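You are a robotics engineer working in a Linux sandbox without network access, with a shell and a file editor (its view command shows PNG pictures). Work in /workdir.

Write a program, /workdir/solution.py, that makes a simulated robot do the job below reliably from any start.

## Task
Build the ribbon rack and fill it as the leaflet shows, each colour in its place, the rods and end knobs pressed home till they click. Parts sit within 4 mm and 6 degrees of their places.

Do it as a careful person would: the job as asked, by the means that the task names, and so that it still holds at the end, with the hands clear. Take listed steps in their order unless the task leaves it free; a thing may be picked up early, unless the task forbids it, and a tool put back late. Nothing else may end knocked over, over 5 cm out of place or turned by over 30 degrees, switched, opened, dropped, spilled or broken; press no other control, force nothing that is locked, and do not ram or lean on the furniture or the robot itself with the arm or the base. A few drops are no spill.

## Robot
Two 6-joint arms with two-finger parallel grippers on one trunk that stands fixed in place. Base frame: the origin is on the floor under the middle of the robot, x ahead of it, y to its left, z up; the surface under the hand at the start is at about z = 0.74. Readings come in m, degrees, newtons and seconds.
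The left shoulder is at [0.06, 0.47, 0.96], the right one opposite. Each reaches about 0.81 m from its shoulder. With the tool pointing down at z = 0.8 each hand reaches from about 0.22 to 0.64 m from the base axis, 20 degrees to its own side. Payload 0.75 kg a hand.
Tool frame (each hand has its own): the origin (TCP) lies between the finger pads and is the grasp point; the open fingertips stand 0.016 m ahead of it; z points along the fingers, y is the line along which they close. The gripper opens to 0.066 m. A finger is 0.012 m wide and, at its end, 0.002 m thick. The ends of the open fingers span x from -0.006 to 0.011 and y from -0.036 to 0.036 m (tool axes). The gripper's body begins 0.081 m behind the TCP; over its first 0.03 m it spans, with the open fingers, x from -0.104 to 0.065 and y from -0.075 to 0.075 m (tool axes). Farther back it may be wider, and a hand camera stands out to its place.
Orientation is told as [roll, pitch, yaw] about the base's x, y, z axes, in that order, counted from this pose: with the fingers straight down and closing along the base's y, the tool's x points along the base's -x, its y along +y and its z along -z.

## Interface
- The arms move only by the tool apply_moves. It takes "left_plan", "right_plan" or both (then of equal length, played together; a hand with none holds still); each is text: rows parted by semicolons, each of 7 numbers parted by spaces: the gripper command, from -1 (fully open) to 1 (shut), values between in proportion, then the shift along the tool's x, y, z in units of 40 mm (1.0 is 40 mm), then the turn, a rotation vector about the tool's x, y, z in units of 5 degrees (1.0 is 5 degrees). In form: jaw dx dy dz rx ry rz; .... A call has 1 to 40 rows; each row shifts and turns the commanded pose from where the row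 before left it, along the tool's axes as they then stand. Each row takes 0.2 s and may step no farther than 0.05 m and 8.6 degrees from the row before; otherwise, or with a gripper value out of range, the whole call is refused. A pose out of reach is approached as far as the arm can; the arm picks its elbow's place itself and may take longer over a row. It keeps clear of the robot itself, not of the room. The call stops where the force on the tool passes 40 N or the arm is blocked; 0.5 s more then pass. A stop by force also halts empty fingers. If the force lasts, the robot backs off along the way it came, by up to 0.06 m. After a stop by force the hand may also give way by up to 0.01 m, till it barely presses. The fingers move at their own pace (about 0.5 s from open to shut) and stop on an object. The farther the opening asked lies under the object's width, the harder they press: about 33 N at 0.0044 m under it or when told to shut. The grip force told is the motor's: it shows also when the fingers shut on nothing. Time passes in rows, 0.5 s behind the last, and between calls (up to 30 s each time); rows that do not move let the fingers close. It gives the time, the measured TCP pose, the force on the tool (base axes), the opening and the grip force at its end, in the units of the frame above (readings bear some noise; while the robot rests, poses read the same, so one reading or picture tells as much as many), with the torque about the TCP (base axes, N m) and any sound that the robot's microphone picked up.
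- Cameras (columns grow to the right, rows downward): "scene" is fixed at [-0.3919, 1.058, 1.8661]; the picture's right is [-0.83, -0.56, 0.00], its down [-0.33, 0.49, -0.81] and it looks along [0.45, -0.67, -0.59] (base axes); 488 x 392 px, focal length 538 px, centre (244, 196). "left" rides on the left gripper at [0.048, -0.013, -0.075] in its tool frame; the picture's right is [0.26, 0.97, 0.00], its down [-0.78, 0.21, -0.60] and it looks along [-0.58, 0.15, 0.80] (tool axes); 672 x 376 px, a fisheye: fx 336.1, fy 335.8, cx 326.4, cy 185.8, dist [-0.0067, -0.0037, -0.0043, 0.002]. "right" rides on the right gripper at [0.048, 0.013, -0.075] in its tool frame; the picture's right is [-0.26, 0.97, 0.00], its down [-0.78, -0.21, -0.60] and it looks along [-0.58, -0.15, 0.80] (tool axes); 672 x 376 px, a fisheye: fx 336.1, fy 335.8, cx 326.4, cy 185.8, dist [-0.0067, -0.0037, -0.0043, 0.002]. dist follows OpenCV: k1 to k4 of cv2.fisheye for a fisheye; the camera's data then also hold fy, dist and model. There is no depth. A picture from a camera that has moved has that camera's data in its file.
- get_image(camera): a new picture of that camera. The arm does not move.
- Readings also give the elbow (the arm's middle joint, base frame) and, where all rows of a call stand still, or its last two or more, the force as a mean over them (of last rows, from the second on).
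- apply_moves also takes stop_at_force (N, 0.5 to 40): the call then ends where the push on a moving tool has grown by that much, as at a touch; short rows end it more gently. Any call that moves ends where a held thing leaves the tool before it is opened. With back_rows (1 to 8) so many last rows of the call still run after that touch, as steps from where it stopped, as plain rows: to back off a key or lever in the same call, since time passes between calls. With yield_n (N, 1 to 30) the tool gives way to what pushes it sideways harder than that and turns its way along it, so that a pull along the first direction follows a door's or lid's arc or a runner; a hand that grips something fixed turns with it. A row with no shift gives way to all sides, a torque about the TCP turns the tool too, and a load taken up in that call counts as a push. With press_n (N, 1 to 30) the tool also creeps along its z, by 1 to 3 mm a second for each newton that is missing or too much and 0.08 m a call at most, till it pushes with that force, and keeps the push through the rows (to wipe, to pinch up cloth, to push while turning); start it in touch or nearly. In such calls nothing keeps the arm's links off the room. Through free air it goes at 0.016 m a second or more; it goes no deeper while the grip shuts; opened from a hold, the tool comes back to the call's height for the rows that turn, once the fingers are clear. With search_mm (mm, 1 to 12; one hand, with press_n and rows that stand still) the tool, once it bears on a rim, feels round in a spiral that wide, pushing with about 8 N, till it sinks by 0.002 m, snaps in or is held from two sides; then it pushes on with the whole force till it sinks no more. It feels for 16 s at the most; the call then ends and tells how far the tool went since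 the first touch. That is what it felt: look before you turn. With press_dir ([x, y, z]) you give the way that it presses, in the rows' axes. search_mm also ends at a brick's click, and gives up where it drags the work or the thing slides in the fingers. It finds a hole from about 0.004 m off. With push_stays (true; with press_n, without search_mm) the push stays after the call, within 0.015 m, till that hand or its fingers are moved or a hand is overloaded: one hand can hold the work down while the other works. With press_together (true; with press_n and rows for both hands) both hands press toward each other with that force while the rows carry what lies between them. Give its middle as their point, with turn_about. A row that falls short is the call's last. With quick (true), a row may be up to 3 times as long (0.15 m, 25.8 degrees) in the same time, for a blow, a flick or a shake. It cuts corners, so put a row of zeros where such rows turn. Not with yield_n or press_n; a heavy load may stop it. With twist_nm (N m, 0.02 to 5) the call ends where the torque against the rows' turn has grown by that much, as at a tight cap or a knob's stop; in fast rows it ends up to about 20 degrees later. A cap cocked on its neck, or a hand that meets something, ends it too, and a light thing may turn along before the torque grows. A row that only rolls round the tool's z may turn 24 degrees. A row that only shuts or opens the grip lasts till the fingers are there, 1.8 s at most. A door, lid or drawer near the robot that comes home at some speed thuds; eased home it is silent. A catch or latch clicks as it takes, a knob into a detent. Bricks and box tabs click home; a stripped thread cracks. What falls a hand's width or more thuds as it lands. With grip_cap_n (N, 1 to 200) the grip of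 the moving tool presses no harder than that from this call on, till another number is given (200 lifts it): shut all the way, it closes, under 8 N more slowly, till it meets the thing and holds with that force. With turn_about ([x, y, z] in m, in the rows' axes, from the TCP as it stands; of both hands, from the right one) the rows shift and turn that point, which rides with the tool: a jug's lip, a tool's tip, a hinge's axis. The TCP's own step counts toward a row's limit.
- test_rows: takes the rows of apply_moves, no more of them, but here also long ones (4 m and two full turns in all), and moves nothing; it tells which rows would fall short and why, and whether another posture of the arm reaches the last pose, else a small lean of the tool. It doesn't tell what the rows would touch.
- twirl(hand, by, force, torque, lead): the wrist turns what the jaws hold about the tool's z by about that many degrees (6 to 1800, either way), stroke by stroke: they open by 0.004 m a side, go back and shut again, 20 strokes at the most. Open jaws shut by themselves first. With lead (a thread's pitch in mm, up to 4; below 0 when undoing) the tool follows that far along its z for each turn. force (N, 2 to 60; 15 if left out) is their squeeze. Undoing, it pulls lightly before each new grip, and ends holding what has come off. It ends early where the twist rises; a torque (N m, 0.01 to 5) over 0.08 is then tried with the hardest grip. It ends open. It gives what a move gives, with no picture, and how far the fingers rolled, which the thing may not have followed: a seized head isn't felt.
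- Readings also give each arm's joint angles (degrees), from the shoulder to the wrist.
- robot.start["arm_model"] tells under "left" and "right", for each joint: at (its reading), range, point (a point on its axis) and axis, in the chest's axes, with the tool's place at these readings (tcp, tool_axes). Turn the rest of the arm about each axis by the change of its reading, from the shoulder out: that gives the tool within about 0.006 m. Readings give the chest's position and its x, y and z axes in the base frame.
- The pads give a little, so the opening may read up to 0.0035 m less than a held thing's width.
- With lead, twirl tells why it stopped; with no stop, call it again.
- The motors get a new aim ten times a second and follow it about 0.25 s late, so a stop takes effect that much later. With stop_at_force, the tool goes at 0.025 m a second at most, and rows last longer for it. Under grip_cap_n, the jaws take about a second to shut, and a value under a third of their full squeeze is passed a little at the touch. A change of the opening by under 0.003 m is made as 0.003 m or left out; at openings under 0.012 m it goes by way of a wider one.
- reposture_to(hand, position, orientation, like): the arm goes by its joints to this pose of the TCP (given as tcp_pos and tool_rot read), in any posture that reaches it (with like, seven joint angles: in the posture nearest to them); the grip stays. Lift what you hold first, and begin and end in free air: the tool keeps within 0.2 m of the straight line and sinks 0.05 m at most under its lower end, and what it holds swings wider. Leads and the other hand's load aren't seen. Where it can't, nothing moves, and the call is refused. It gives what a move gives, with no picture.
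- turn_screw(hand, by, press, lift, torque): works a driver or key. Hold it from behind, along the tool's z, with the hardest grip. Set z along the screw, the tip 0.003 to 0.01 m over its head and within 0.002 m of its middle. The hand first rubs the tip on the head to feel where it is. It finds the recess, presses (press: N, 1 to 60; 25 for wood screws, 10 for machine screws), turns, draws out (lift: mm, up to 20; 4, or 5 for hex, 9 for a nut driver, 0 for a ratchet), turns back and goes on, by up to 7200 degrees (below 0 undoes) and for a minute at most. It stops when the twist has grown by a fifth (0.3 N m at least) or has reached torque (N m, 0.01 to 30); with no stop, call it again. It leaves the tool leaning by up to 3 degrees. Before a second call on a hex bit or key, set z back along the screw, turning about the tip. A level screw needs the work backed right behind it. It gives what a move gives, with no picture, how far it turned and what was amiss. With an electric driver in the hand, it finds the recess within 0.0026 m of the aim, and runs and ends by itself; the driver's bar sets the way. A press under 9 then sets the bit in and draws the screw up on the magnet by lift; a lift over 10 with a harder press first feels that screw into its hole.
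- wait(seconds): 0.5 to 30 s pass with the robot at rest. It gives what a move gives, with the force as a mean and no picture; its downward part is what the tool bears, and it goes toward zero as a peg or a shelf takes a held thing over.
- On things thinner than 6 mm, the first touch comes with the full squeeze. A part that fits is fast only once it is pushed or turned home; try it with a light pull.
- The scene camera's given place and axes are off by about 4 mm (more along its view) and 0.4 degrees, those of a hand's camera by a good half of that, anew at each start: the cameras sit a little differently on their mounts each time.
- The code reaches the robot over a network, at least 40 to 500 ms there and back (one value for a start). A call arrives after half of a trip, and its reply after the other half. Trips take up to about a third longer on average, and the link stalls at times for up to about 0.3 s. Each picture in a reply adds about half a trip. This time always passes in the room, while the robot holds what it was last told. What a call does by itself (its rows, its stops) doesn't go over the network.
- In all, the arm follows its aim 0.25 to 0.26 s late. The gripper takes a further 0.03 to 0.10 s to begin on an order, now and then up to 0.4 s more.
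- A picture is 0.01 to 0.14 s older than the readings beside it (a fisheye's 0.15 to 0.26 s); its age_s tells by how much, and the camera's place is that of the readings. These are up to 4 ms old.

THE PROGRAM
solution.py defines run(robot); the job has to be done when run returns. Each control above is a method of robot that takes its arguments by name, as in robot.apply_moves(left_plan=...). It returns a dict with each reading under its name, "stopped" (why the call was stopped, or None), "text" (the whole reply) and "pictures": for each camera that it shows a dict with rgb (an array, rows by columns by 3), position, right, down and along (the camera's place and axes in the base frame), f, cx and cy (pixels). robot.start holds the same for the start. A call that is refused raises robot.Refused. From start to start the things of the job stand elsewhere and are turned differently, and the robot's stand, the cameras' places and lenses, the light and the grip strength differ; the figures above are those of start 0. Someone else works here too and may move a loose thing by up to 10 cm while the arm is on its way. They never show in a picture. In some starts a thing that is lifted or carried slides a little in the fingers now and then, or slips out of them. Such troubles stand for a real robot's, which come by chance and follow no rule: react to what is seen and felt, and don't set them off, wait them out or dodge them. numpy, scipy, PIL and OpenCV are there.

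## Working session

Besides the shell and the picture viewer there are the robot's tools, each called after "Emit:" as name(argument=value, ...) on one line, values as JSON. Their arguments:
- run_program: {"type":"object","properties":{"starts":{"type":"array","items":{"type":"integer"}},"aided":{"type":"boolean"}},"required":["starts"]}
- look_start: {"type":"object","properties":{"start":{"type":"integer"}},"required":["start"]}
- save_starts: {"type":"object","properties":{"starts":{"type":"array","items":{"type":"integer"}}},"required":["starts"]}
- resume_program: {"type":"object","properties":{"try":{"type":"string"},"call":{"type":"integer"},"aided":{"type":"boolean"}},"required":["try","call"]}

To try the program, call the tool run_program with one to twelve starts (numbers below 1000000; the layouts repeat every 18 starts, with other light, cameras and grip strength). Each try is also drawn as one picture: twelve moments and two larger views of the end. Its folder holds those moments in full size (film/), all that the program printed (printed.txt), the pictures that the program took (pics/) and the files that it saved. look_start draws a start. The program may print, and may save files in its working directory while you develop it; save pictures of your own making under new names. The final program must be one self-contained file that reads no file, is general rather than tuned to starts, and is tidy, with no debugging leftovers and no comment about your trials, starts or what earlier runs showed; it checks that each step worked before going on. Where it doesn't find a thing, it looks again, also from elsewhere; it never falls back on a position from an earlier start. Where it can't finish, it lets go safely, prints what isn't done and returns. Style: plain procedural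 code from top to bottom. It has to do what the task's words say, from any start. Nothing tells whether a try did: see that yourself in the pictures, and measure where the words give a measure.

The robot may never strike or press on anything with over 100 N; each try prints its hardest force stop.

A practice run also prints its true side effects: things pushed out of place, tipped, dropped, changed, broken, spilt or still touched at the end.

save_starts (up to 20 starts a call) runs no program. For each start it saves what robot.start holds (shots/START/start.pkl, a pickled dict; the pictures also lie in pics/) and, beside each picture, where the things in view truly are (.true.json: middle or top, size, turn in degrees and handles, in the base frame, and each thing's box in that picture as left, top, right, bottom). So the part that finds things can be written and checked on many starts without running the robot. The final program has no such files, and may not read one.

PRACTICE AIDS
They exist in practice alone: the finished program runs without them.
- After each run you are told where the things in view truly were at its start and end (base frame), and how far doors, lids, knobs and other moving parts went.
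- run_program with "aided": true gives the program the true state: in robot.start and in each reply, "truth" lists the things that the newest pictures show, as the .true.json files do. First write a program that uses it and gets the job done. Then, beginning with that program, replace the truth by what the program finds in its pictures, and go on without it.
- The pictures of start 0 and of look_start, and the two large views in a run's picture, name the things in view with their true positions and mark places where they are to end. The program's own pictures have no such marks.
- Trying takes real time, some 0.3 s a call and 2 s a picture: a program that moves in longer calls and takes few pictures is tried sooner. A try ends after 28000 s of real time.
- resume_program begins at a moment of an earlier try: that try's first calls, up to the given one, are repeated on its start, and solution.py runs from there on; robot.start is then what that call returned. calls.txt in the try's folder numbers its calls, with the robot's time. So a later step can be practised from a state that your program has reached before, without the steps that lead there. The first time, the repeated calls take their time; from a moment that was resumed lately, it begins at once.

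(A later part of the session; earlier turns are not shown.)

```bash
cd /workdir/w; cat p5_move.py p8_job.py
```

```text
# ---------------------------------------------------------------- moving
# A joint rests short of its command: it sags under the arm's weight, and friction holds it within a band.
# A second filter follows the commanded pose, the sags and the bands, and the commands lead by that lag.

LAG = np.array([-2.6, -1.5, -1.0, -1.0, 0.15, 1.04, 0.43, 0.16, 0.21, 0.13])     # four sags a metre, six bands
LAG_SPREAD = np.array([0.35, 0.5, 2.0, 2.0, 0.03, 0.12, 0.07, 0.04, 0.04, 0.04])
AIM_NOISE = spread(0.55, 0.15)
STIFFNESS = np.array([2.8, 4.2, 4.0, 1.15, 2.7, 0.23])                           # N m a degree
OPEN = 66 * MM


class Trouble(Exception):
    """A step has not worked."""


def start_arms(robot):
    start_filter(robot.start)
    world.update(robot=robot, reply=robot.start)
    for hand, arm in arms.items():
        arm.update(opening=OPEN, ways=np.zeros(6), lag=LAG, weight=0, push=np.zeros(6), sighted=False,
                   lag_cov=np.diag(np.r_[np.zeros(6), LAG_SPREAD] ** 2))
        q = joints_for(hand, arm["read"])
        reset_aim(hand, links(hand, q + lag(hand, q, np.zeros(6)))[0], 0.7)


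def joint_twists(hand, q):
    """The tool's twist in the room for a degree of each joint."""
    _, points, axes = links(hand, q)
    return np.column_stack([np.cross(points, axes), axes]).T * DEG


def lag_slopes(hand, q, ways):
    T, points, axes = links(hand, q)
    lever = np.einsum("ij,ij->i", np.cross(Z, T[:3, 3] - T[:3, 2] * 0.1 - points), axes)
    return np.hstack([np.diag(lever)[:, 1:5], np.diag(ways * [1, 0.2 + 1.8 * lever[1], 1, 1, 1, 1])])


def lag(hand, q, ways):
    """By how many degrees the commands lie ahead of the joints."""
    arm = arms[hand]
    T = links(hand, q)[0]
    force = arm["push"][:3] + Z * arm["weight"]
    wrench = np.r_[force, np.cross(T[:3, 3], force) + arm["push"][3:]]
    return lag_slopes(hand, q, ways) @ arm["lag"] + wrench @ joint_twists(hand, q) / DEG / STIFFNESS


def push_with(hand, force=(0, 0, 0), point=(0, 0, 0), torque=(0, 0, 0)):
    """From now on the commands lead by as much as a hand needs for a force at a point of the room and a torque."""
    arms[hand]["push"] = np.r_[force, np.cross(point - where(hand)[:3, 3], force) + torque]


def reset_aim(hand, T, share):
    """Takes T for the commanded pose, give or take a share of the bands and sags."""
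    arm = arms[hand]
    q = joints_for(hand, T)
    A = joint_twists(hand, q) * share * (arm["lag"][4:] + 0.4)
    arm.update(aim=T, lag_cov=block_diag(A @ A.T, arm["lag_cov"][6:, 6:]))


def learn_lag(hand, before):
    """Corrects the lags by the joints that have clearly moved the way they were led."""
    arm = arms[hand]
    q = joints_for(hand, arm["read"])
    led = (arm["ways"] != 0) & ((abs(q - before) > 0.4) | arm["far"])
    if not led.any():
        return
    to_joints = np.linalg.inv(joint_twists(hand, q))
    A = np.hstack([-to_joints, lag_slopes(hand, q, arm["ways"])])[led]
    noise = to_joints @ adjoint(arm["read"])
    noise = (noise @ AIM_NOISE @ noise.T + np.eye(6) * 0.06 ** 2)[np.ix_(led, led)]
    cov = arm["lag_cov"] + np.diag(np.r_[np.zeros(6), LAG_SPREAD * 0.06] ** 2)
    A0 = adjoint(arm["read"])
    cov[:6, :6] += A0 @ spread(0.1, 0.02) @ A0.T
    miss = (joints_for(hand, arm["aim"]) - q - lag(hand, q, arm["ways"]))[led]
    if miss @ np.linalg.solve(A @ cov @ A.T + noise, miss) > 30:
        cov[:6, :6] += A0 @ spread(2, 0.4) @ A0.T
    gain = cov @ A.T @ np.linalg.inv(A @ cov @ A.T + noise)
    change = gain @ miss
    arm.update(aim=from_twist(change[:6]) @ arm["aim"], lag=arm["lag"] + change[6:], lag_cov=cov - gain @ A @ cov)


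def reading_for(hand, T):
    """What the readings say when the tool is truly at T."""
    distance, angle = apart(where(hand), T)
    T = T @ from_twist(-to_twist(things[hand]["pose"]) * np.exp(-(distance + angle * 0.003) / 0.06))
    read = T
    for _ in range(3):
        read = read @ inverse(true_tool(hand, read)[0]) @ T
    return read


def line(A, B, step=30, twist=5):
    """Poses on the straight way from A to B, one for each row; step in mm, twist in degrees."""
    distance, angle = apart(A, B)
    count = int(max(distance / (step * MM), angle / twist)) + 1
    return [blend(A, B, (k + 1) / count) for k in range(count)]


def sweep(hand, A, B):
    """Poses on the way from A to B by the joints."""
    a, b = joints_for(hand, A), joints_for(hand, B)
    poses = [links(hand, a + (b - a) * part)[0] for part in np.linspace(0, 1, 7)]
    distance, angle = np.sum([apart(P, Q) for P, Q in zip(poses, poses[1:])], axis=0)
    count = int(max(distance / 0.04, angle / 7.5)) + 1
    return [links(hand, a + (b - a) * (k + 1) / count)[0] for k in range(count - 1)] + [B]


def rows_for(hand, path, opening):
    """The rows that take the tool along a path of true poses."""
    arm, rows = arms[hand], []
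    reached, ways, run = joints_for(hand, arm["read"]), np.zeros(6), np.zeros(6)
    for T in path:
        q = joints_for(hand, reading_for(hand, T))
        step = np.where(abs(q - reached) > 0.05, q - reached, 0)
        run = np.where(step * run < 0, step, run + step)
        ways, reached = np.sign(run), reached + step
        for aim in line(arm["aim"], links(hand, q + lag(hand, q, ways))[0], 49, 8.4):
            rows.append(np.r_[1 - 2 * opening / OPEN, to_twist(inverse(arm["aim"]) @ aim) / np.repeat([0.04, 5 * DEG], 3)])
            arm["aim"] = aim
    arm.update(ways=np.where(abs(run) > 0.5, ways, 0), far=abs(run) > 2)
    return rows


def held_by(hand):
    return next((name for name, thing in things.items() if thing["parent"] == hand and not name.startswith(hand)), None)


def listen(reply):
    sounds = " ".join(line for line in reply["text"].split("\n") if line.startswith("heard"))
    world["snapped"] = world.get("snapped") or "snap" in sounds or "click" in sounds
    return reply


def take_reply(reply):
    world["reply"] = listen(reply)
    for hand in HANDS:
        note_pose(hand, read_pose(reply, hand))
        note_gap(hand, reply[hand + "_finger_gap"])


def drive(paths, openings=None, rest=2, free=True, **options):
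    """Takes the hands along their paths of true poses. free: they are not meant to touch anything."""
    plans, before = {}, {hand: joints_for(hand, arms[hand]["read"]) for hand in paths}
    for hand, path in paths.items():
        arms[hand]["opening"] = (openings or {}).get(hand, arms[hand]["opening"])
        plans[hand] = rows_for(hand, path, arms[hand]["opening"])
    count = max(len(rows) for rows in plans.values()) + rest
    for hand, rows in plans.items():
        rows += [np.r_[1 - 2 * arms[hand]["opening"] / OPEN, np.zeros(6)]] * (count - len(rows))
    for first in range(0, count, 40):
        texts = {hand + "_plan": "; ".join(" ".join(f"{value:.6f}" for value in row) for row in rows[first:first + 40])
                 for hand, rows in plans.items()}
        take_reply(world["robot"].apply_moves(**texts, **options))
        stopped = world["reply"]["stopped"]
        for hand in HANDS if stopped else ():
            reset_aim(hand, arms[hand]["read"], 0.7)
        for hand in HANDS:
            name = held_by(hand)
            if name and arms[hand]["gap"] < 5 * MM:
                things[name].update(parent=None, pose=where(name), lost=True)
                arms[hand]["weight"] = 0
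                raise Trouble(f"the {name} has slipped from the fingers")
        if stopped:
            raise Trouble(f"a move was stopped: {stopped}")
    for hand in paths:
        if free:
            learn_lag(hand, before[hand])


def move(hand, T, step=30, **options):
    drive({hand: line(where(hand), T, step, min(5, step / 2))}, **options)


def grip(hand, opening, rest=3):
    drive({hand: []}, {hand: opening}, rest)


def snap(hand):
    view = make_view(hand, listen(world["robot"].get_image(camera=hand))["pictures"][hand])
    if not arms[hand]["sighted"]:
        arms[hand]["sighted"] = find_eye(view) > 0.9
    return view


def look(hand, sought=()):
    view = snap(hand)
    follow(view, sought)
    return view


def tool_pose(p, yaw=0, pitch=0):
    """A pose with the fingers down, then swung forward by pitch and turned by yaw."""
    return pose(turn(Z, yaw) @ turn(Y, -pitch) @ DOWN, p)


# ---------------------------------------------------------------- looking round

def nearest_hand(point):
    """The hand that looks at a point best: an empty one, and the nearer."""
    return min(HANDS, key=lambda hand: np.linalg.norm(shoulder(hand) - point) + 0.3 * bool(held_by(hand)))


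def view_of(point, distance, swung=0):
    """Takes a picture of a point from above. Gives it unfitted."""
    hand = nearest_hand(point)
    clear_way(hand, gaze(point, distance, bearing(hand, point) + swung, 35))
    T = plan_gaze(hand, point, distance, bearing(hand, point) + swung, 35)
    travel({hand: T}, {} if held_by(hand) else {hand: OPEN})
    return snap(hand)


def survey():
    """Finds the mat, the tray and the base, and reads the spools' colours."""
    spots = {"left": np.array([0.45, 0.26, TABLE]), "right": np.array([0.45, -0.38, TABLE])}
    for number, (azimuth, slant) in enumerate(((0, 27), (-25, 35), (25, 35), (0, 15), (-45, 40), (45, 40))):
        if number >= 3 and not lost("mat") and not lost("tray") and all(things[name]["sure"] for name in SPOOLS):
            break
        travel({hand: gaze(spots[hand], 0.42, azimuth, slant) for hand in HANDS})
        for hand, name, middle in (("left", "mat", -0.1 * Y), ("right", "tray", 0 * Y)):
            view = snap(hand)
            follow(view, [name])
            if seen(view, name, 0.7, 30) or find_holder(view, name, spots[hand] - middle, range(-30, 31, 5)):
                spots[hand] = apply(where(name), middle)
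                if name == "tray":
                    read_colours(view)
    if lost("mat") or lost("tray"):
        raise Trouble("the mat or the tray is not in sight")
    world["middle"] = (apply(where("mat"), -0.0965 * Y) + where("tray")[:3, 3]) / 2
    put("stand", None, pose(None, world["middle"]), spread(0, 0))
    things["base"]["pose"] = pose(None, world["middle"])
    things["bar"]["pose"] = where("mat") @ shift(*BAR_HOME)
    locate("base")
    locate("bar")


def recognise(view, name, spot):
    """Whether a picture shows a thing: where it was, in its holder that has been moved, or by itself."""
    carrier = root(name)
    follow(view, [name])
    if carrier in HOLDERS and (lost(name) or agreement(view["marks"], carrier)[1] < 0.7 or carrier not in view["marks"]):
        bare = carrier == "base" and family("base") == ["base"]
        yaws = range(0, 180, 6) if bare else heading(where(carrier)) + np.arange(-45, 46, 5)
        if not find_holder(view, carrier, spot + where(carrier)[:3, 3] - where(name)[:3, 3], yaws):
            return False
    if name in HOLDERS or (not lost(name) and seen(view, name, 0.7, 10)):
        return True
    return find_loose(view, name, spot)


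def locate(name):
    """Finds a thing: looks where it last was, from several sides, and then all over the table."""
    last = where(name)[:3, 3]
    last = np.array([np.clip(last[0], 0.3, 0.62), last[1], min(last[2], TABLE + 0.03)])
    others = sorted((world["middle"] + [x, y, 0] for x in (-0.08, 0.1) for y in (-0.5, -0.3, -0.1, 0.1, 0.3, 0.5)),
                    key=lambda spot: np.linalg.norm(spot - last))
    big = name in HOLDERS or name == "upright"
    for spot, swung in [(last, 0), (last, 40), (last, -40)] + [(spot, 0) for spot in others]:
        if not recognise(view_of(spot, 0.38 if big else 0.3, swung), name, spot):
            continue
        spot = where(name)[:3, 3]
        for swung in (-30, 30):
            if recognise(view_of(spot, 0.33 if big else 0.2, swung), name, spot) and np.linalg.norm(where(name)[:3, 3] - spot) < 0.02:
                return
    raise Trouble(f"the {name} is not in sight")


# ---------------------------------------------------------------- placing the base
# The base is drawn over the table by the open fingertips in its slot, till both arms reach all of the rack.

DRAG, DRAG_RADIUS = 8.0, 0.09      # the base's friction in N, and its lever about the middle


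def rack_ease(B):
    """How easily the arms reach the farthest places of a rack whose base lies at B."""
    needs = [("left", [tool_pose((0.026, 0.075, 0.09), 0, lean) for lean in (15, 30, 45)])]
    for x, z in ((-0.058, 0.045), (0.087, 0.115)):
        needs.append(("left", [tool_pose((x, 0.097, z), yaw, lean) for yaw in (-60, -75, -90) for lean in (45, 55)]))
        needs.append(("right", [pose(turn(Y, -roll), (x, 0.046, z)) @ tool_pose((0, 0, 0), 90, 22) for roll in (0, 20, 40)]))
    return min(max(ease(hand, B @ T) for T in poses) for hand, poses in needs)


def level_pose(x, y, yaw):
    return pose(turn(Z, yaw), [x, y, TABLE + BASE_SIZE[2] * MM])


def slide_path(corners):
    """Poses of the base, close together, along a line through some (x, y, yaw)."""
    path = []
    for a, b in zip(corners, corners[1:]):
        count = int(max(np.hypot(*np.subtract(b, a)[:2]) / 0.01, abs(b[2] - a[2]) / 5)) + 1
        path += [level_pose(*values) for values in np.linspace(a, b, count + 1)[1:]]
    return path


def plan_slide():
    """The way to a pose of the base at which the rack is in easy reach."""
    B, middle = where("base"), world["middle"]
    here = np.array([B[0, 3], B[1, 3], heading(B)])
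    points = skin(things["base"]["shape"])
    points = points[(points[:, 2] < -0.015) & (abs(points[:, :2]) > [0.115, 0.105]).any(1)]
    around = obstacles("base", family("left") + family("right"))

    def room(T):
        return clearance(apply(moved(T, Z * 0.002), points), around, 0.02, 0)

    goals = [(x, y, yaw) for x in middle[0] + np.arange(-0.1, 0.021, 0.02) for y in middle[1] + np.arange(-0.07, 0.071, 0.01)
             for yaw in range(-20, 21, 10)]
    worths = [min(rack_ease(level_pose(*goal)), 32) - 40 * np.hypot(*(goal - here)[:2]) - abs(goal[2]) / 10
              - abs(wrap(goal[2] - here[2])) / 20 - 1500 * max(0, 0.014 - room(level_pose(*goal))) for goal in goals]
    goal = np.array(goals[int(np.argmax(worths))])
    if 60 < here[2] - goal[2] or here[2] - goal[2] < -130:
        here[2] = here[2] % 360
    ways = [[here, goal]]
    ways += [[here, (x, y, here[2]), (x, y, goal[2]), goal] for x in middle[0] - np.array([0.03, 0.06])
             for y in middle[1] + np.arange(-0.03, 0.031, 0.01)]
    paths = [slide_path(corners) for corners in ways]
    return max(paths, key=lambda path: min(0.012, *map(room, path[2:] + path[-1:])) - len(path) * 2e-4)


def slot_grips():
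    return [shift(SLOT_X + x, SLOT_Y, 0) @ tool_pose((0, 0, 0), yaw, lean) @ shift(-3, 0, -3.5)
            for lean in (5, 15, 25) for yaw in (90, -90) for x in (0, -19, 19)]


def drag_to(hand, grasp, goal):
    """Draws the base a short way, leading by the force and the torque that its friction takes."""
    B, G = where("base"), on("base", hand)
    slip = to_twist(pose(G[:3, :3] @ grasp[:3, :3].T))[5]
    G = pose(rotation(Z * slip) @ grasp[:3, :3], [G[0, 3], G[1, 3], grasp[2, 3]])
    twist = to_twist(inverse(B) @ goal)
    drag = unit([twist[0], twist[1], twist[5] * DRAG_RADIUS]) * DRAG
    push_with(hand, B[:3, :2] @ drag[:2], B[:3, 3], Z * drag[2] * DRAG_RADIUS)
    hand_over("base", hand)
    try:
        drive({hand: [T @ G for T in line(B, goal, 6, 2.5)]}, rest=1, free=False, press_n=1)
    finally:
        push_with(hand)
        B = where("base")
        put("base", None, level_pose(B[0, 3], B[1, 3], heading(B)), spread([5, 5, 0.1], [0.05, 0.05, 3]))
    if not seen(look(hand, ["base"]), "base", 0.7, 40) or apart(where("base"), goal)[0] > 0.05:
        raise Trouble("the base has not followed the hand")
    log("   drag", tw(on("base", hand))[:3].round(1), "short", tw(inverse(where("base")) @ goal).round(1), "base", tw(where("base")).round(), "T", world["reply"][hand + "_wrist_torque"])


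def slide_base(path):
    """Draws the base along as much of a path as one hand can follow."""
    options = []
    for hand in HANDS:
        for number, G in enumerate(slot_grips()):
            eases = np.minimum.accumulate([ease(hand, where("base") @ G @ shift(0, 0, -15))] + [ease(hand, B @ G) for B in path])
            count = (eases > 6).sum() - 1
            options.append((count + min(eases[max(count, 0)], 20) / 5 - number / 12, count, hand, G))
    _, count, hand, G = max(options, key=lambda option: option[0])
    if count < 1:
        raise Trouble("no hand reaches the base's slot")
    make_room(OTHER[hand])
    travel({hand: raised(hand, where("base") @ G, TABLE + 0.1)}, {hand: OPEN})
    for height in (0.022, 0):
        unsettle("base", 2, 1)
        if not seen(look(hand, ["base"]), "base", 0.7, 30, [HOLLOW]):
            raise Trouble("the base is not where it was")
        move(hand, moved(where("base") @ G, Z * height), 15 if height else 6, free=height > 0)
    try:
        for last in list(range(3, count - 1, 4)) + [count - 1]:
            drag_to(hand, G, path[last])
    finally:
        reset_aim(hand, arms[hand]["aim"], 1.5)
        drive({hand: [where(hand)] + line(where(hand), raised(hand, where(hand), TABLE + 0.075), 8)}, free=False)
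    for name in HOLDERS:
        unsettle(name, 3, 1)
    look(hand, ["base"])


def place_base():
    for attempt in range(8):
        if rack_ease(where("base")) > (22 if attempt < 3 else 14) and abs(heading(where("base"))) < 30:
            return
        try:
            slide_base(plan_slide())
        except Trouble as trouble:
            print(f"base: {trouble}")
            locate("base")
    raise Trouble("the base would not come within reach")
```

```bash
cd /workdir/w; cat p9_main.py harness.py build.py full.py x11.py x12.py
```

```text
# ---------------------------------------------------------------- picking parts up

places = {}      # for each part, in the leaflet's order: what it goes on, its pose there, the way in, how many mm it goes in


def list_places():
    places.clear()
    places["upright"] = "base", shift(SLOT_X, SLOT_Y, 0.5), -Z, TENON
    for rod, (x, z) in zip(RODS, ROD_HOLES):
        places[rod] = "upright", shift(x, -UPRIGHT_HALF, z), Y, PEG
    for rod, end, colours in zip(RODS, ROD_ENDS, LEAFLET):
        for k, colour in enumerate(colours):
            name = next(name for name in SPOOLS if things[name]["shape"]["colour"] == colour and name not in places)
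            face = COLLAR + 2 + SPOOL_WIDTH * k
            places[name] = rod, shift(0, -face - SPOOL_WIDTH / 2, 0), Y, end - face
    for rod, end, knob in zip(RODS, ROD_ENDS, KNOBS):
        places[knob] = rod, shift(0, TIP - end - KNOB_HALF, 0), Y, TIP
    places["bar"] = "base", shift(BAR_X, BAR_Y, BAR_SHOULDER), -Z, BAR_FOOT - BAR_SHOULDER


def place_of(name, out=0, aside=(0, 0, 0)):
    """A part's place in the room, some mm out along its way in."""
    parent, seat, way, _ = places[name]
    return where(parent) @ seat @ shift(*(aside - way * out))


def short_by(name):
    """How many mm a part still has to go in."""
    return -(inverse(place_of(name)) @ where(name))[:3, 3] @ places[name][2] / MM


def aim_at(hand, name, out, aside=(0, 0, 0)):
    return place_of(name, out, aside) @ on(name, hand)


def check_hold(hand, name, also=()):
    """Looks how a part lies in the fingers."""
    unsettle(name, 1.5, 1.5)
    view = look(hand, [name, *also])
    if not seen(view, name, 0.6, 8):
        raise Trouble(f"the {name} does not lie in the fingers as it did")
    return view


def let_go(hand, back=50):
    arms[hand]["weight"] = 0
    grip(hand, min(OPEN, arms[hand]["gap"] + 0.012), 2)
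    move(hand, where(hand) @ shift(0, 0, -back), 15)


def close_in(hand, name, way, counted):
    """From before a grasp: looks, moves in, shuts the fingers and lets the part ride on the hand."""
    G, planned = way["grasp"], where(name)
    for back in (24, 0):
        unsettle(root(name), 1.5, 0.5)
        view = look(hand, [name])
        distance, angle = apart(planned, where(name))
        if not seen(view, name, 0.6, 8) or distance > 0.015 or angle > 15:
            raise Trouble(f"the {name} is not where it was")
        move(hand, where(name) @ G @ shift(0, 0, -back), 20 if back else 10)
    grip(hand, 0, 4)
    if abs(arms[hand]["gap"] - way["width"] + MM) > 3 * MM:
        grip(hand, way["opening"])
        move(hand, where(hand) @ shift(0, 0, -50), 15)
        raise Trouble(f"the {name} is not between the fingers")
    unsettle(root(name), 1.5, 0.5)
    off = to_twist(on(hand, name) @ G) * [1, 0, 1, 0, 1, 0]
    A = adjoint(counted)
    put(name, hand, from_twist(off) @ inverse(counted), A @ spread([1, 0.15, 1], [0.4, 1.5, 0.4]) @ A.T)
    arms[hand]["weight"] = 2.5 * (name == "upright")


def fetch(name, hands):
    """Gets a part into one of these hands, held so that it can be put in its place. Gives that hand."""
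    for hand, way, counted, meet in plan_carry(name, place_of(name), hands):
        other, before = OTHER[hand], way["grasp"] @ shift(0, 0, -65)
        log("step", hand, name, "merit", round(way["merit"], 2), "G", tw(way["grasp"]).round(), "q", joints_for(hand, (where(name) if meet is None else meet) @ way["grasp"]).round())
        if things[name]["parent"] == hand:
            put(name, hand, inverse(counted), adjoint(counted) @ spread(1, 1) @ adjoint(counted).T)
            continue
        if meet is None:
            clear_way(hand, where(name) @ way["grasp"])
            travel({hand: where(name) @ before}, {hand: way["opening"]})
            close_in(hand, name, way, counted)
            move(hand, raised(hand, where(hand), where(hand)[2, 3] + 0.04), 12)
        else:
            travel({hand: meet @ before}, {hand: way["opening"]})
            travel({other: meet @ on(name, other)})
            check_hold(other, name)
            close_in(hand, name, way, counted)
            let_go(other)
    return hand if hand in hands else fetch(name, hands)


# ---------------------------------------------------------------- putting parts in

NUDGES = [(0, 0), (0, 0), (0, 1.5), (1.5, 0), (0, -1.5), (-1.5, 0)]


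def look_at_rack(hand):
    view = look(hand, ["base"])
    if agreement(view["marks"], "base")[1] < 0.65:
        raise Trouble("the rack is not where it was")
    return view


def brace_at(off):
    return where("upright") @ shift(0, off, 0) @ world["brace"]


def steady(name):
    """Sets the left hand's shut fingertips behind the upright, in line with a part's place."""
    present = world["brace"] if "brace" in world and apart(where("left"), brace_at(0))[0] < 0.01 else np.eye(4)
    parent, seat = places[name][:2]
    spot = (seat if parent == "upright" else places[parent][1])[:3, 3]
    world["brace"] = plan_brace(spot, aim_at("right", name, 0), present)
    log("   brace", tw(world["brace"]).round())
    if not np.allclose(present, world["brace"]):
        travel({"left": brace_at(30)}, {"left": 0})
        for off in (7, 1):
            unsettle("base", 1.5, 0.5)
            look_at_rack("left")
            move("left", brace_at(off), 10, free=off > 1)


def watch(hand, name, both=True):
    """Looks at a held part and at the rack, with one hand or both."""
    unsettle("base", 1, 0.3)
    if name != "upright":
        loosen("upright", spread([0.3, 0.3, 0.1], [0.4, 0.1, 0.2]))
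    if both:
        unsettle(name, 1, 1)
        look(OTHER[hand], ["base"] + [name] * (places[name][0] == "base"))
    if agreement(check_hold(hand, name, ["base"])["marks"], "base")[1] < 0.65:
        raise Trouble("the rack is not where it was")


def line_up(hand, name, out, aside):
    for _ in range(4):
        move(hand, aim_at(hand, name, out, aside), 10)
        watch(hand, name, name not in SPOOLS)
        distance, angle = apart(where(hand), aim_at(hand, name, out, aside))
        if distance < 3.5 * MM and angle < 2.5:
            return
    raise Trouble(f"the {name} does not line up with its place")


def enter(hand, name):
    """Brings a held part past the rim at which it could catch. Gives the nudge with which it went in."""
    _, _, way, depth = places[name]
    rim = depth - TIP * (name in SPOOLS)
    for u, v in NUDGES:
        aside = u * X + v * np.cross(X, way)
        line_up(hand, name, depth + 7, aside)
        move(hand, aim_at(hand, name, rim - 8, aside), 3, free=False)
        if short_by(name) < rim - 4:
            watch(hand, name, places[name][0] == "base")
        log("   entered", name, round(rim - short_by(name), 1), tw(inverse(place_of(name)) @ where(name)).round(1))
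        if short_by(name) < rim - 4:
            return aside
        back_out(hand, name)
    raise Trouble(f"the {name} catches at its place")


def back_out(hand, name):
    way = place_of(name)[:3, :3] @ places[name][2]
    move(hand, moved(where(hand), -way * (places[name][3] + 9 - short_by(name)) * MM), 5, free=False)


def press(name):
    """Presses a rod or a knob home, harder and harder, against the left hand."""
    axis = where("upright")[:3, 1]
    try:
        for force in range(6, 32, 4):
            if world["snapped"]:
                break
            push_with("left", -axis * force, apply(where("left"), [0.004, 0, 0.0157]))
            push_with("right", axis * force, where(name)[:3, 3])
            drive({"left": [brace_at(0)], "right": [aim_at("right", name, 0)]}, free=False)
            log("   push", force, "short", round(short_by(name), 1))
    finally:
        for hand in HANDS:
            push_with(hand)
        drive({"left": [brace_at(1)], "right": [where("right")]}, free=False)
    if not world["snapped"]:
        raise Trouble(f"the {name} has not clicked")


def approach(hand, name):
    """Brings a held part before its place, with the other hand watching or steadying the rack."""
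    parent, seat, _, depth = places[name]
    if parent == "base":
        other, tools = OTHER[hand], [aim_at(hand, name, out) for out in (0, depth + 35, depth + 90)]
        spot = apply(where("base"), seat[:3, 3] * [1, 1, 0])
        if arm_gap(hand, where(hand), gaze(spot, 0.25, heading(where("base")) + 75 * SIDE[other], 55)) < 0.22:
            clear_way(hand, tools[2])
            travel({hand: tools[2]})
        travel({other: plan_gaze(other, spot, 0.25, heading(where("base")) + 75 * SIDE[other], 55, tools)}, {other: OPEN})
        look_at_rack(other)
    else:
        steady(name)
    travel({hand: aim_at(hand, name, depth + 35)})
    watch(hand, name, parent == "base")


def insert(name):
    """Takes a part to its place, puts it in and lets go."""
    parent, seat, _, depth = places[name]
    hand = fetch(name, HANDS if parent == "base" else ["right"])
    mark("held " + name)
    approach(hand, name)
    world["snapped"] = False
    try:
        aside = enter(hand, name)
        if name in RODS + KNOBS:
            press(name)
        else:
            move(hand, aim_at(hand, name, -2.5 * (parent == "base"), aside), 8 if name in SPOOLS else 4, free=False)
            log("   seated", name, tw(inverse(place_of(name)) @ where(name)).round(1))
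            if short_by(name) > 3:
                raise Trouble(f"the {name} stops short of its place")
    except Trouble:
        if held_by(hand) and short_by(name) < depth + 5:
            back_out(hand, name)
        raise
    put(name, parent, seat @ shift(0, 0, -1.8 * (name in SPOOLS)), spread(0.4, 0.4) if name in RODS + KNOBS else spread(1, 1))
    let_go(hand)
    unsettle("base", 1.5, 0.5)
    view = look_at_rack(hand)
    log("   placed", name, "%d/%.2f" % support(view["marks"].get(name, NO_MARKS)), tw(inverse(place_of(name)) @ where(name)).round(1), "base", tw(where("base")).round(1))
    if not seen(view, name, 0.6, 8) or not in_place(name):
        raise Trouble(f"the {name} is not seen in its place")


def in_place(name):
    """Whether a part lies in its place, as far as is known."""
    T = inverse(place_of(name)) @ where(name)
    tilt = np.arccos(min(1, abs(T[1, 1]))) / DEG
    return not lost(name) and root(name) == "base" and np.linalg.norm(T[:3, 3]) < 4.5 * MM and tilt < 6


def install(name):
    for attempt in range(6):
        try:
            if attempt:
                for hand in HANDS:
                    make_room(hand)
                locate("base")
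                if things[name]["parent"] not in HANDS:
                    locate(name)
            if not in_place(name):
                insert(name)
            mark("done " + name)
            return
        except Trouble as trouble:
            print(f"{name}: {trouble}")
            log("TROUBLE", name, trouble)
    raise Trouble(f"the {name} would not go in")


# ---------------------------------------------------------------- the job

def put_down(hand):
    """Sets what a hand holds on a free spot of the table."""
    around, points = obstacles(hand), hand_points(hand, arms[hand]["gap"], True)
    poses = [tool_pose((x, -y * SIDE[hand], 0), 0, 15) for x in np.arange(-0.1, 0.11, 0.05) + world["middle"][0]
             for y in np.arange(0.1, 0.7, 0.05)]
    poses = [moved(T, Z * (TABLE + 2 * MM - apply(T, points)[:, 2].min())) for T in poses]
    T = max(poses, key=lambda T: min(clearance(apply(T, points), around, 0.05, 0), ease(hand, T) / 200))
    clear_way(hand, T)
    travel({hand: moved(T, Z * 0.03)})
    move(hand, T, 6, free=False)
    hand_over(held_by(hand), None)
    let_go(hand)


def inspect():
    """Looks at the rack from both sides. Gives the parts that are not in their places."""
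    counts = {name: np.zeros(2) for name in places}
    for hand, azimuth in (("right", 50), ("left", -40)):
        make_room(OTHER[hand])
        travel({hand: plan_gaze(hand, apply(where("base"), [0, 0.02, 0.05]), 0.3, azimuth, 45)}, {hand: OPEN})
        unsettle("base", 1.5, 0.5)
        for name, marks in look_at_rack(hand)["marks"].items():
            points, share = support(marks)
            counts[name] = counts.get(name, 0) + np.array([points, points * share])
    log("   inspect", {name: counts[name].round() for name in places})
    return [name for name in places if not in_place(name) or counts[name][1] < 0.4 * counts[name][0] - 4]


def build():
    survey()
    list_places()
    mark("surveyed")
    place_base()
    mark("based")
    for name in places:
        install(name)


def run(robot):
    start_arms(robot)
    add_parts()
    job()


def job():
    try:
        build()
        wrong = inspect()
    except (Trouble, world["robot"].Refused) as trouble:
        print(f"Given up: {trouble}.")
        log("GIVEN UP", trouble)
        wrong = [name for name in places if not in_place(name)] or ["the rack"]
    for hand in HANDS:
        try:
            if held_by(hand):
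                put_down(hand)
            make_room(hand)
        except Trouble as trouble:
            print(f"{hand} hand: {trouble}")
    print("Not done: " + ", ".join(wrong) if wrong else "The rack is built and filled.")


# ---------------------------------------------------------------- dev harness
import pickle, time, traceback, base64, zlib
np.set_printoptions(precision=2, suppress=True, linewidth=200)
LOG, TXT = [], open('log.txt', 'w')
def log(*a): print(*a, file=TXT, flush=True)
def tw(T): return to_twist(T) * np.r_[[1e3] * 3, [1 / DEG] * 3]
def wtw(A, B):
    "B relative to A, in room axes"
    return np.r_[(B[:3, 3] - A[:3, 3]) * 1e3, rotation_vector(B[:3, :3] @ A[:3, :3].T) / DEG]
def sup(view): return ' '.join(f"{n.replace('finger','f').replace('spool ','s').replace(' ','').replace('left','').replace('right','')}:{c:.0f}/{s:.2f}" for n,m in view['marks'].items() for c,s in [support(m)] if 'finger' not in n or s<0.85)
def dump():
    return pickle.dumps(({n: {k: v for k, v in t.items() if k != 'shape'} | {'colour': t['shape'] and t['shape']['colour']} for n, t in things.items()}, arms, {k: v for k, v in world.items() if k not in ('robot', 'reply')}))
def undump(b):
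    T, A, W = pickle.loads(b)
    if 'stand' not in T:
        at = things['stand']['at']; ix = np.r_[:at.start, at.stop:len(world['cov'])]; C = np.zeros_like(world['cov']); C[np.ix_(ix, ix)] = W['cov']; W['cov'] = C
        for t in T.values():
            if t['at'].start >= at.start: t['at'] = slice(t['at'].start + 6, t['at'].stop + 6)
    for n, t in T.items():
        c = t.pop('colour'); things[n].update(t)
        if c: things[n]['shape']['colour'] = c
    for h in A: arms[h].update(A[h])
    world.update(W)
class Rec:
    def __init__(s, robot): s.robot = robot; s.start = robot.start; s.Refused = robot.Refused; s.n = CALL0; s.p = 0
    def __getattr__(s, name):
        def f(**kw):
            r = getattr(s.robot, name)(**kw); s.n += 1
            if name == 'get_image':
                p = dict(r['pictures'][kw['camera']]); cv2.imwrite(f'v{s.n:04d}.png', p.pop('rgb')[:, :, ::-1])
                LOG.append(dict(n=s.n, name=name, hand=kw['camera'], picture=p, truth=r.get('truth')))
            else:
                LOG.append(dict(n=s.n, name=name, kw=kw, reply={k: v for k, v in r.items() if k != 'pictures'}, aim={h: arms[h]['aim'] for h in HANDS}, ways={h: arms[h]['ways'] for h in HANDS}))
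                snd = [l for l in r['text'].split('\n') if 'sound' in l.lower() or 'hear' in l.lower()]
                if snd or r['stopped']: log('  #%d' % s.n, 'STOP' if r['stopped'] else '', r['stopped'] or '', *snd)
            return r
        return f
CALL0 = 0
_make_view, _follow, _drive, _try_poses = make_view, follow, drive, try_poses
def make_view(hand, picture):
    v = _make_view(hand, picture); v['log'] = LOG[-1]; v['log']['state'] = zlib.compress(dump(), 1) if KEEP else None; return v
KEEP = True
def follow(view, names):
    _follow(view, names); view['log']['marks'] = view['marks']; view['log']['names'] = list(names); log('  #%d' % view['log']['n'], view['hand'][0], 'see', sup(view))
def try_poses(view, name, candidates, cov):
    r = _try_poses(view, name, candidates, cov); view['log']['marks'] = view['marks']; log('  #%d' % view['log']['n'], view['hand'][0], 'see try', name, len(candidates), tw(where(name)).round(), sup(view)); return r
def drive(paths, *a, **k):
    _drive(paths, *a, **k); r = world['reply']
    for h, p in paths.items():
        log('  #%d' % world['robot'].n, h[0], 't%.0f' % r['clock'], 'n%d' % len(p), 'at', (where(h)[:3, 3] * 1e3).round(0), 'err', wtw(p[-1], where(h)).round(1) if p else '', 'F', r[h + '_wrist_force'], 'gap %.1f' % (r[h + '_finger_gap'] * 1e3), 'g', r[h + '_grip_force'])
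def mark(tag):
    n = world['robot'].n; log('==', tag, 'call', n); open(f'state{n}.pkl', 'wb').write(dump())
def run(robot):
    t = time.time(); robot = Rec(robot)
    try:
        start_arms(robot); add_parts()
        if STATE: undump(zlib.decompress(base64.b64decode(STATE))); take_reply(robot.start)
        main()
    except Exception:
        log(traceback.format_exc()); print(traceback.format_exc()[-600:])
    finally:
        mark('end'); pickle.dump(LOG, open('log.pkl', 'wb')); print('calls', robot.n, 'real %.0f' % (time.time() - t))
"""build.py EXP [RUN CALL]: dev build of solution.py"""
import sys,glob,base64,zlib
s=''.join(open(f).read() for f in sorted(glob.glob('/workdir/w/p[1-9]_*.py')))+open('/workdir/w/harness.py').read()
st='None'
if len(sys.argv)>2:
    run=glob.glob(f'/workdir/runs/{sys.argv[2]}*')[0]
    st=repr(base64.b64encode(zlib.compress(open(f'{run}/state{sys.argv[3]}.pkl','rb').read())))+f'\nCALL0 = {sys.argv[3]}'
s+=f'STATE = {st}\n'+open(f'/workdir/w/{sys.argv[1]}.py').read()
compile(s,'s','exec'); open('/workdir/solution.py','w').write(s)
def main():
    job()
def main():
    list_places()
    for name in list(places):
        if not in_place(name): install(name)
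    for hand in HANDS: make_room(hand)
def main():
    survey(); list_places(); mark("surveyed")
    log("found", {n: tw(where(n)).round() for n in ("base", "bar", "mat", "tray")}, [things[n]["shape"]["colour"] for n in SPOOLS])
    place_base(); mark("based")
    log("base", tw(where("base")).round(), rack_ease(where("base")))
    print("base", tw(where("base")).round(), "bar", tw(where("bar")).round())
```

```bash
cd /workdir/w; cat p6_plan.py p7_grasp.py
```

```text
# ---------------------------------------------------------------- free space

def depths(solid, points):
    """About how far points, in a solid's frame, lie outside it."""
    if "planes" in solid:
        return (points @ solid["planes"].T - solid["offsets"]).max(1)
    along = (points - solid["start"]) @ solid["axis"]
    across = np.linalg.norm(points - solid["start"] - np.outer(along, solid["axis"]), axis=1)
    return np.maximum(across - solid["radius"], np.maximum(-along, along - solid["length"]))


def skin(form):
    """Points spread over a shape's surface."""
    if "skin" not in form:
        found = []
        for solid in form["solids"]:
            cell, corners = np.clip(solid["reach"] / 6, 4 * MM, 14 * MM), solid["corners"]
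            parts = np.linspace(0, 1, int(2 * solid["reach"] / cell) + 2)[:, None, None, None]
            points = np.vstack([corners, (corners[:, None] * parts + corners * (1 - parts)).reshape(-1, 3)])
            points = points[depths(solid, points) > -MM]
            found.append(points[np.unique((points / cell).round(), axis=0, return_index=True)[1]])
        form["skin"] = np.vstack(found)
    return form["skin"]


def solids_of(parts):
    """The solids of some shapes at their poses, each with the room's pose in its frame; their middles and reaches."""
    found = [(solid, inverse(T), apply(T, solid["centre"])) for form, T in parts for solid in form["solids"]]
    return found, np.array([middle for _, _, middle in found]), np.array([solid["reach"] for solid, _, _ in found])


def obstacles(hand, but=()):
    """The solids that a hand has to keep clear of."""
    return solids_of([(thing["shape"], where(name)) for name, thing in things.items()
                      if thing["shape"] and not lost(name) and not riding(name, hand) and name not in but])


def hand_points(hand, opening, loaded=False):
    """Points of a hand and, if loaded, of what it holds, in the tool's frame."""
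    points = [skin(things[hand]["shape"])]
    points += [skin(things[f"{hand} finger {side}"]["shape"]) + Y * side * opening / 2 for side in (-1, 1)]
    points += [apply(thing["pose"], skin(thing["shape"])) for name, thing in things.items()
               if loaded and thing["parent"] == hand and not name.startswith(hand)]
    return np.vstack(points)


def clearance(points, around, enough=0.03, floor=TABLE):
    """How far points of the room stay from the table and from some obstacles, up to enough."""
    solids, middles, reaches = around
    least = min(enough, points[:, 2].min() - floor)
    outside = np.maximum(np.maximum(points.min(0) - middles, middles - points.max(0)), 0)
    for k in np.flatnonzero(np.linalg.norm(outside, axis=1) < reaches + enough):
        least = min(least, depths(solids[k][0], apply(solids[k][1], points)).min())
    return least


def arm_gap(hand, T, other_tool):
    """The distance between the middle lines of the two forearms and wrists, with the tools at these poses."""
    lines, parts = [], np.linspace(0, 1, 8)[:, None]
    for one, P in ((hand, T), (OTHER[hand], other_tool)):
        elbow, wrist = links(one, joints_for(one, P))[1][2:4]
        lines.append(np.vstack([wrist + (end - wrist) * parts for end in (elbow, apply(P, -0.08 * Z))]))
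    return np.linalg.norm(lines[0][:, None] - lines[1], axis=2).min()


def raised(hand, T, height):
    """A pose lifted to a height, and drawn toward the shoulder where the arm needs that."""
    T = moved(T, Z * max(0, height - T[2, 3]))
    inward = unit((shoulder(hand) - T[:3, 3]) * [1, 1, 0])
    return next((P for P in (moved(T, inward * k * 0.01) for k in range(20)) if ease(hand, P) > 2), T)


def route(hand, T, opening):
    """The lowest path to a pose that keeps well clear of everything."""
    here, around = where(hand), obstacles(hand)
    points, best = hand_points(hand, opening, True), None
    away = []
    if not held_by(hand) and clearance(apply(here, points), around) < 6 * MM:
        away = line(here, here @ shift(0, 0, -35), 18)
        here = away[-1]
    wanted = min([0.02] + [clearance(apply(P, points), around) - 2 * MM for P in (here, T)])
    for height in (0, 0.86, 0.91, 0.96, 1.01, 1.06)[3 * any(map(lost, HOLDERS)):]:
        over = [raised(hand, P, height) if P[2, 3] < height else P for P in (here, T)]
        path = sweep(hand, *over)
        path = line(here, over[0], 35) * (over[0] is not here) + path + line(over[1], T, 35) * (over[1] is not T)
        checks = [blend(A, B, part) for A, B in zip([here] + path, path) for part in (0.5, 1)]
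        spare = min(clearance(apply(P, points), around) - min(0.02, wanted + 0.15 * min(apart(P, here)[0], apart(P, T)[0]))
                    for P in checks)
        if best is None or spare > best[0]:
            best = spare, path
        if spare >= 0:
            break
    return away + best[1]


def travel(goals, openings=None):
    """Takes hands to their goals through free space."""
    openings = openings or {}
    drive({hand: route(hand, T, max(arms[hand]["gap"], openings.get(hand, 0))) for hand, T in goals.items()}, openings)


def make_room(hand):
    """Takes a hand up to its own side."""
    T = tool_pose([0.3, -0.36 * SIDE[hand], 1.03], 20 * SIDE[hand], 10)
    if apart(where(hand), T)[0] > 0.03:
        travel({hand: T})


def clear_way(hand, T):
    """Takes the other hand away if it is near the way to a pose."""
    if min(arm_gap(hand, P, where(OTHER[hand])) for P in sweep(hand, where(hand), T)[1:] + [T]) < 0.2:
        make_room(OTHER[hand])


def gaze(target, distance, azimuth, slant):
    """The tool's pose at which its camera has a target in the clear part of its picture."""
    R = tool_pose(target, azimuth, slant - 27)
    return R @ pose(None, -turn(Y, -27) @ Z * distance) @ shift(-48, 0, 75)


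def bearing(hand, point):
    """The direction in which a point lies from a hand's shoulder."""
    way = point - shoulder(hand)
    return np.arctan2(way[1], way[0]) / DEG


def hand_solids(hand, G, opening):
    """A hand's solids as obstacles, with its tool at G."""
    parts = [(things[hand]["shape"], G)]
    parts += [(things[f"{hand} finger {side}"]["shape"], G @ pose(None, Y * side * opening / 2)) for side in (-1, 1)]
    return solids_of(parts)


def in_the_way(eye, target, around):
    """Whether an obstacle stands between an eye and a point, some way short of that point."""
    ray, length = unit(target - eye)[None], np.linalg.norm(target - eye) - 0.035
    return any(crosses(solid, apply(T, eye), ray @ T[:3, :3].T, np.array([length]))[0] for solid, T, _ in around[0])


def plan_gaze(hand, target, distance, azimuth, slant, other_tools=()):
    """A pose with a clear view of a target, near to the wanted one. other_tools: where the other hand will be."""
    other = OTHER[hand]
    groups = [obstacles(hand, [name for name in things if other_tools and riding(name, other)])]
    groups += [hand_solids(other, T, OPEN) for T in other_tools]
    points, best = hand_points(hand, arms[hand]["gap"], True), (0, None)
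    for cost, further, swung, tilted in sorted((further / 0.5 + abs(swung) / 200 + abs(tilted) / 120, further, swung, tilted)
                                               for further in (0, 0.05, 0.11) for swung in range(-90, 91, 15)
                                               for tilted in (-30, -15, 0, 12)):
        T = gaze(target, distance + further, azimuth + swung, slant + tilted)
        worth = min(ease(hand, T) / 15, 1) * np.exp(-cost)
        if worth > best[0]:
            worth *= min([(clearance(apply(T, points), group, 0.05) - 0.02) / 0.03 for group in groups]
                         + [(arm_gap(hand, T, P) - 0.16) / 0.05 for P in other_tools])
        if worth > best[0]:
            worth *= 0.3 if any(in_the_way(apply(T, [0.048, 0, -0.075]), target, group) for group in groups) else 1
            best = max(best, (worth, T), key=lambda option: option[0])
    if best[1] is None:
        raise Trouble(f"the {hand} hand finds no place to look from")
    return best[1]


# ---------------------------------------------------------------- grasps
# A grasp is the tool's pose in a part's frame. A style is a grasp with the part's width there and a cost;
# it stands for all the grasps that the part's symmetries make of it.

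ROLLS = [pose(turn(Y, angle)) for angle in range(0, 360, 10)]


def style(place, yaw, lean, depth, width, cost, side=np.eye(4), play=17):
    """place: the point between the pads, in mm; depth: how far that lies ahead of the TCP."""
    G = shift(*place) @ side @ tool_pose((0, 0, 0), yaw, lean) @ shift(-2.5, 0, -depth)
    return {"grasp": G, "width": width * MM, "opening": min(OPEN, (width + play) * MM), "cost": cost + depth / 80}


def styles(name):
    """The ways to hold a part, and its symmetries."""
    if name in SPOOLS:
        return ([style((0, 0, 0), 90, lean, depth, 55.4, abs(lean - 15) / 200)
                 for lean, depth in ((0, 1), (12, 1), (22, 1), (22, 6), (45, 11), (60, 11))],
                ROLLS + [R @ pose(turn(X, 180)) for R in ROLLS])
    if name in KNOBS:
        return [style((0, -1, 0), yaw, lean, depth, 25, abs(lean - 35) / 300) for yaw in (90, -90)
                for lean, depth in ((0, 8), (20, 8), (35, 8), (35, 11), (50, 11))], ROLLS
    if name in RODS:
        end = ROD_ENDS[RODS.index(name)]
        return ([style((0, -4, 0), -90, lean, depth, 21.4, 0) for lean, depth in ((0, 5), (15, 5), (30, 7), (15, 10))]
                + [style((0, -s, 0), yaw, lean, depth, 11.4, abs(30 - lean) / 200) for s in (37, end - 37)
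                   for yaw in (90, -90) for lean, depth in ((0, 11), (20, 11), (35, 6))]), ROLLS
    if name == "upright":
        return [style((12, 0, 85), 0, lean, 3, 18.8, abs(lean - 25) / 200, play=26)
                for lean in (0, 15, 25, 35, 45)], [np.eye(4)]
    return ([style((0, y, 0), 90, lean, 8, 13.8, abs(y) / 200 + abs(lean - 20) / 300, play=play)
             for y, play in ((0, 11), (-50, 16), (50, 16)) for lean in (0, 20, 40)]
            + [style((0, y, 0), yaw, lean, 12, 11.8, 0, pose(turn(Y, 90)), 12)
               for y in (-22, 22) for yaw in (90, -90) for lean in (0, 20)]), [np.eye(4), pose(turn(Z, 180))]


def merit(hand, T, points, around):
    """From below 0 (not possible) to 1: how well a tool pose, and the way to it along the fingers, suits a hand."""
    eased = ease(hand, T)
    if eased > 0:
        eased = min(eased, ease(hand, T @ shift(0, 0, -50)) + 5)
    if eased <= 0:
        return -1
    clear = min(clearance(apply(T @ shift(0, 0, -back), points), around, 0.012) + back * 0.1 * MM for back in (0, 20, 45))
    roots = clearance(apply(T, points[points[:, 2] < -0.03]), around)
    return min(eased / 30, 1) ** 0.5 * np.clip(min((clear - 0.5 * MM) / (4 * MM), (roots - 4 * MM) / (12 * MM)), -1, 1)


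def grasp_options(hand, name, T, ways):
    """For each of some styles, with the part at T: its merit and its best grasp."""
    before = {key: things[name][key] for key in ("parent", "pose")}
    things[name].update(parent=None, pose=T)
    around = obstacles(hand, family(OTHER[hand]))
    things[name].update(before)
    options, symmetries = [], styles(name)[1]
    for way in ways:
        points, best = hand_points(hand, way["opening"]), (-1, way["grasp"])
        for G in sorted((S @ way["grasp"] for S in symmetries), key=lambda G: (T @ G)[2, 2]):
            most = np.exp(-way["cost"] - 0.4 * (1 + (T @ G)[2, 2]))
            if most > best[0] and (T @ G)[2, 2] < -0.2:
                best = max(best, (most * merit(hand, T @ G, points, around), G), key=lambda option: option[0])
        options.append(dict(way, merit=best[0], grasp=best[1]))
    return options


def meeting(grasps):
    """The best pose in the air for a part that both hands hold by these grasps, and its merit."""
    left, right = (grasps[hand][:3, 2] for hand in HANDS)
    own = np.column_stack([unit(left + right), unit(left - right), np.cross(unit(left + right), unit(left - right))])
    level = np.column_stack([-Z, -Y, np.cross(Z, Y)])
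    poses = [pose(turn(Y, -ahead) @ turn(Z, yaw) @ turn(X, bank) @ level @ own.T, [x, 0, 0.99])
             for x in (0.33, 0.39) for ahead in (0, 25) for yaw in (-30, 0, 30) for bank in (-15, 15)]
    merits = [min(ease(hand, T @ G @ shift(0, 0, -back)) for hand, G in grasps.items() for back in (0, 70)) for T in poses]
    return poses[int(np.argmax(merits))], max(merits) / 30


def plan_passing(name, giver, starts, ends, least):
    """The best way, if better than least, to pass a part from one of some grasps to one of some others."""
    taker, up, best = OTHER[giver], pose(None, 2 * Z), (least, None)
    for a in sorted(starts, key=lambda way: -way["merit"])[:6]:
        around = hand_solids(giver, up @ a["grasp"], a["width"] + 0.008)
        for b in sorted(ends, key=lambda way: -way["merit"])[:6]:
            points = hand_points(taker, b["opening"])
            most = 0.6 * min(a["merit"], b["merit"]) + 0.05 * (a["merit"] + b["merit"])
            for G in (S @ b["grasp"] for S in styles(name)[1][::2 if name != "bar" else 1]):
                if most <= best[0] or min(a["merit"], b["merit"]) <= 0 or not -0.5 < G[:3, 2] @ a["grasp"][:3, 2] < 0.6:
                    continue
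                clear = clearance(apply(up @ G, points), around)
                bodies = clearance(apply(up @ G, points[points[:, 2] < -0.04]), around, 0.05)
                worth = most * min(1, clear / (5 * MM), (bodies - 0.01) / 0.03)
                if worth > best[0]:
                    T, room = meeting({giver: a["grasp"], taker: G})
                    if worth * min(room, 1) > best[0]:
                        best = worth * min(room, 1), [(giver, a, a["grasp"], None), (taker, dict(b, grasp=G), b["grasp"], T)]
    return best


def plan_carry(name, goal, hands):
    """How to get a part to its goal in one of these hands: a list of steps, each a hand, a style with the
    grasp to take, the grasp as it is counted from then on, and the pose at which the part is passed over."""
    ways, holder = styles(name)[0], things[name]["parent"]
    ends = {hand: grasp_options(hand, name, goal, ways) for hand in hands}
    if holder in HANDS:
        gap = arms[holder]["gap"]
        held = {"grasp": on(name, holder), "width": gap, "opening": min(OPEN, gap + 0.01), "cost": 0, "merit": 1}
        starts = {holder: [held], OTHER[holder]: []}
        direct = [(holder, held, grasp_options(holder, name, goal, [held])[0])] * (holder in hands)
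    else:
        starts = {hand: grasp_options(hand, name, where(name), ways) for hand in HANDS}
        direct = [(hand, a, b) for hand in hands for a, b in zip(starts[hand], ends[hand])]
    best = max([(0.02, None)] + [(min(a["merit"], b["merit"]), [(hand, a, b["grasp"], None)]) for hand, a, b in direct],
               key=lambda plan: plan[0])
    for taker in hands if best[0] < 0.3 else ():
        best = max(best, plan_passing(name, OTHER[taker], starts[OTHER[taker]], ends[taker], best[0]), key=lambda plan: plan[0])
    if best[1] is None and holder in HANDS:
        best = plan_passing(name, holder, [held], [dict(way, merit=np.exp(-way["cost"])) for way in ways], 0.02)
    if best[1] is None:
        raise Trouble(f"there is no way to carry the {name}")
    return best[1]


def plan_brace(spot, other_tool, present):
    """The left tool's pose on the upright at which its shut fingertips bear on the back, at or near a spot.
    other_tool: where the right hand will be; present: a pose that is kept if it is nearly as good."""
    U, points = where("upright"), hand_points("left", 0)
    around = obstacles("left", family("right") + ["upright"])
    other = hand_solids("right", other_tool, arms["right"]["gap"])
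    plate, roots, best = things["upright"]["shape"]["solids"][0], points[points[:, 2] < -0.03], (0, None)
    for lower in (0, 0.02, 0.04, 0.06):
        for yaw in range(-135, -29, 15):
            for lean in (45, 55, 65, 75):
                T = tool_pose((0, 0, 0), yaw, lean)
                turned = apply(T, points)
                tip = turned[np.argmin(turned[:, 1] + 9 * (points[:, 2] < 0.01))]
                T = moved(T, np.array([spot[0], UPRIGHT_HALF * MM, spot[2] - lower]) - tip)
                most = np.exp(-abs(yaw + 90) / 300 - lower / 0.04 + 0.3 * np.allclose(T, present))
                if most > best[0] and spot[2] - lower > 0.025:
                    worth = min(merit("left", U @ T, points, around), depths(plate, apply(T, roots)).min() / 0.02,
                                (clearance(apply(U @ T, roots), other, 0.06) - 0.01) / 0.03)
                    best = max(best, (most * worth, T), key=lambda option: option[0])
    if best[1] is None:
        raise Trouble("the left hand cannot get behind the upright")
    return best[1]
```

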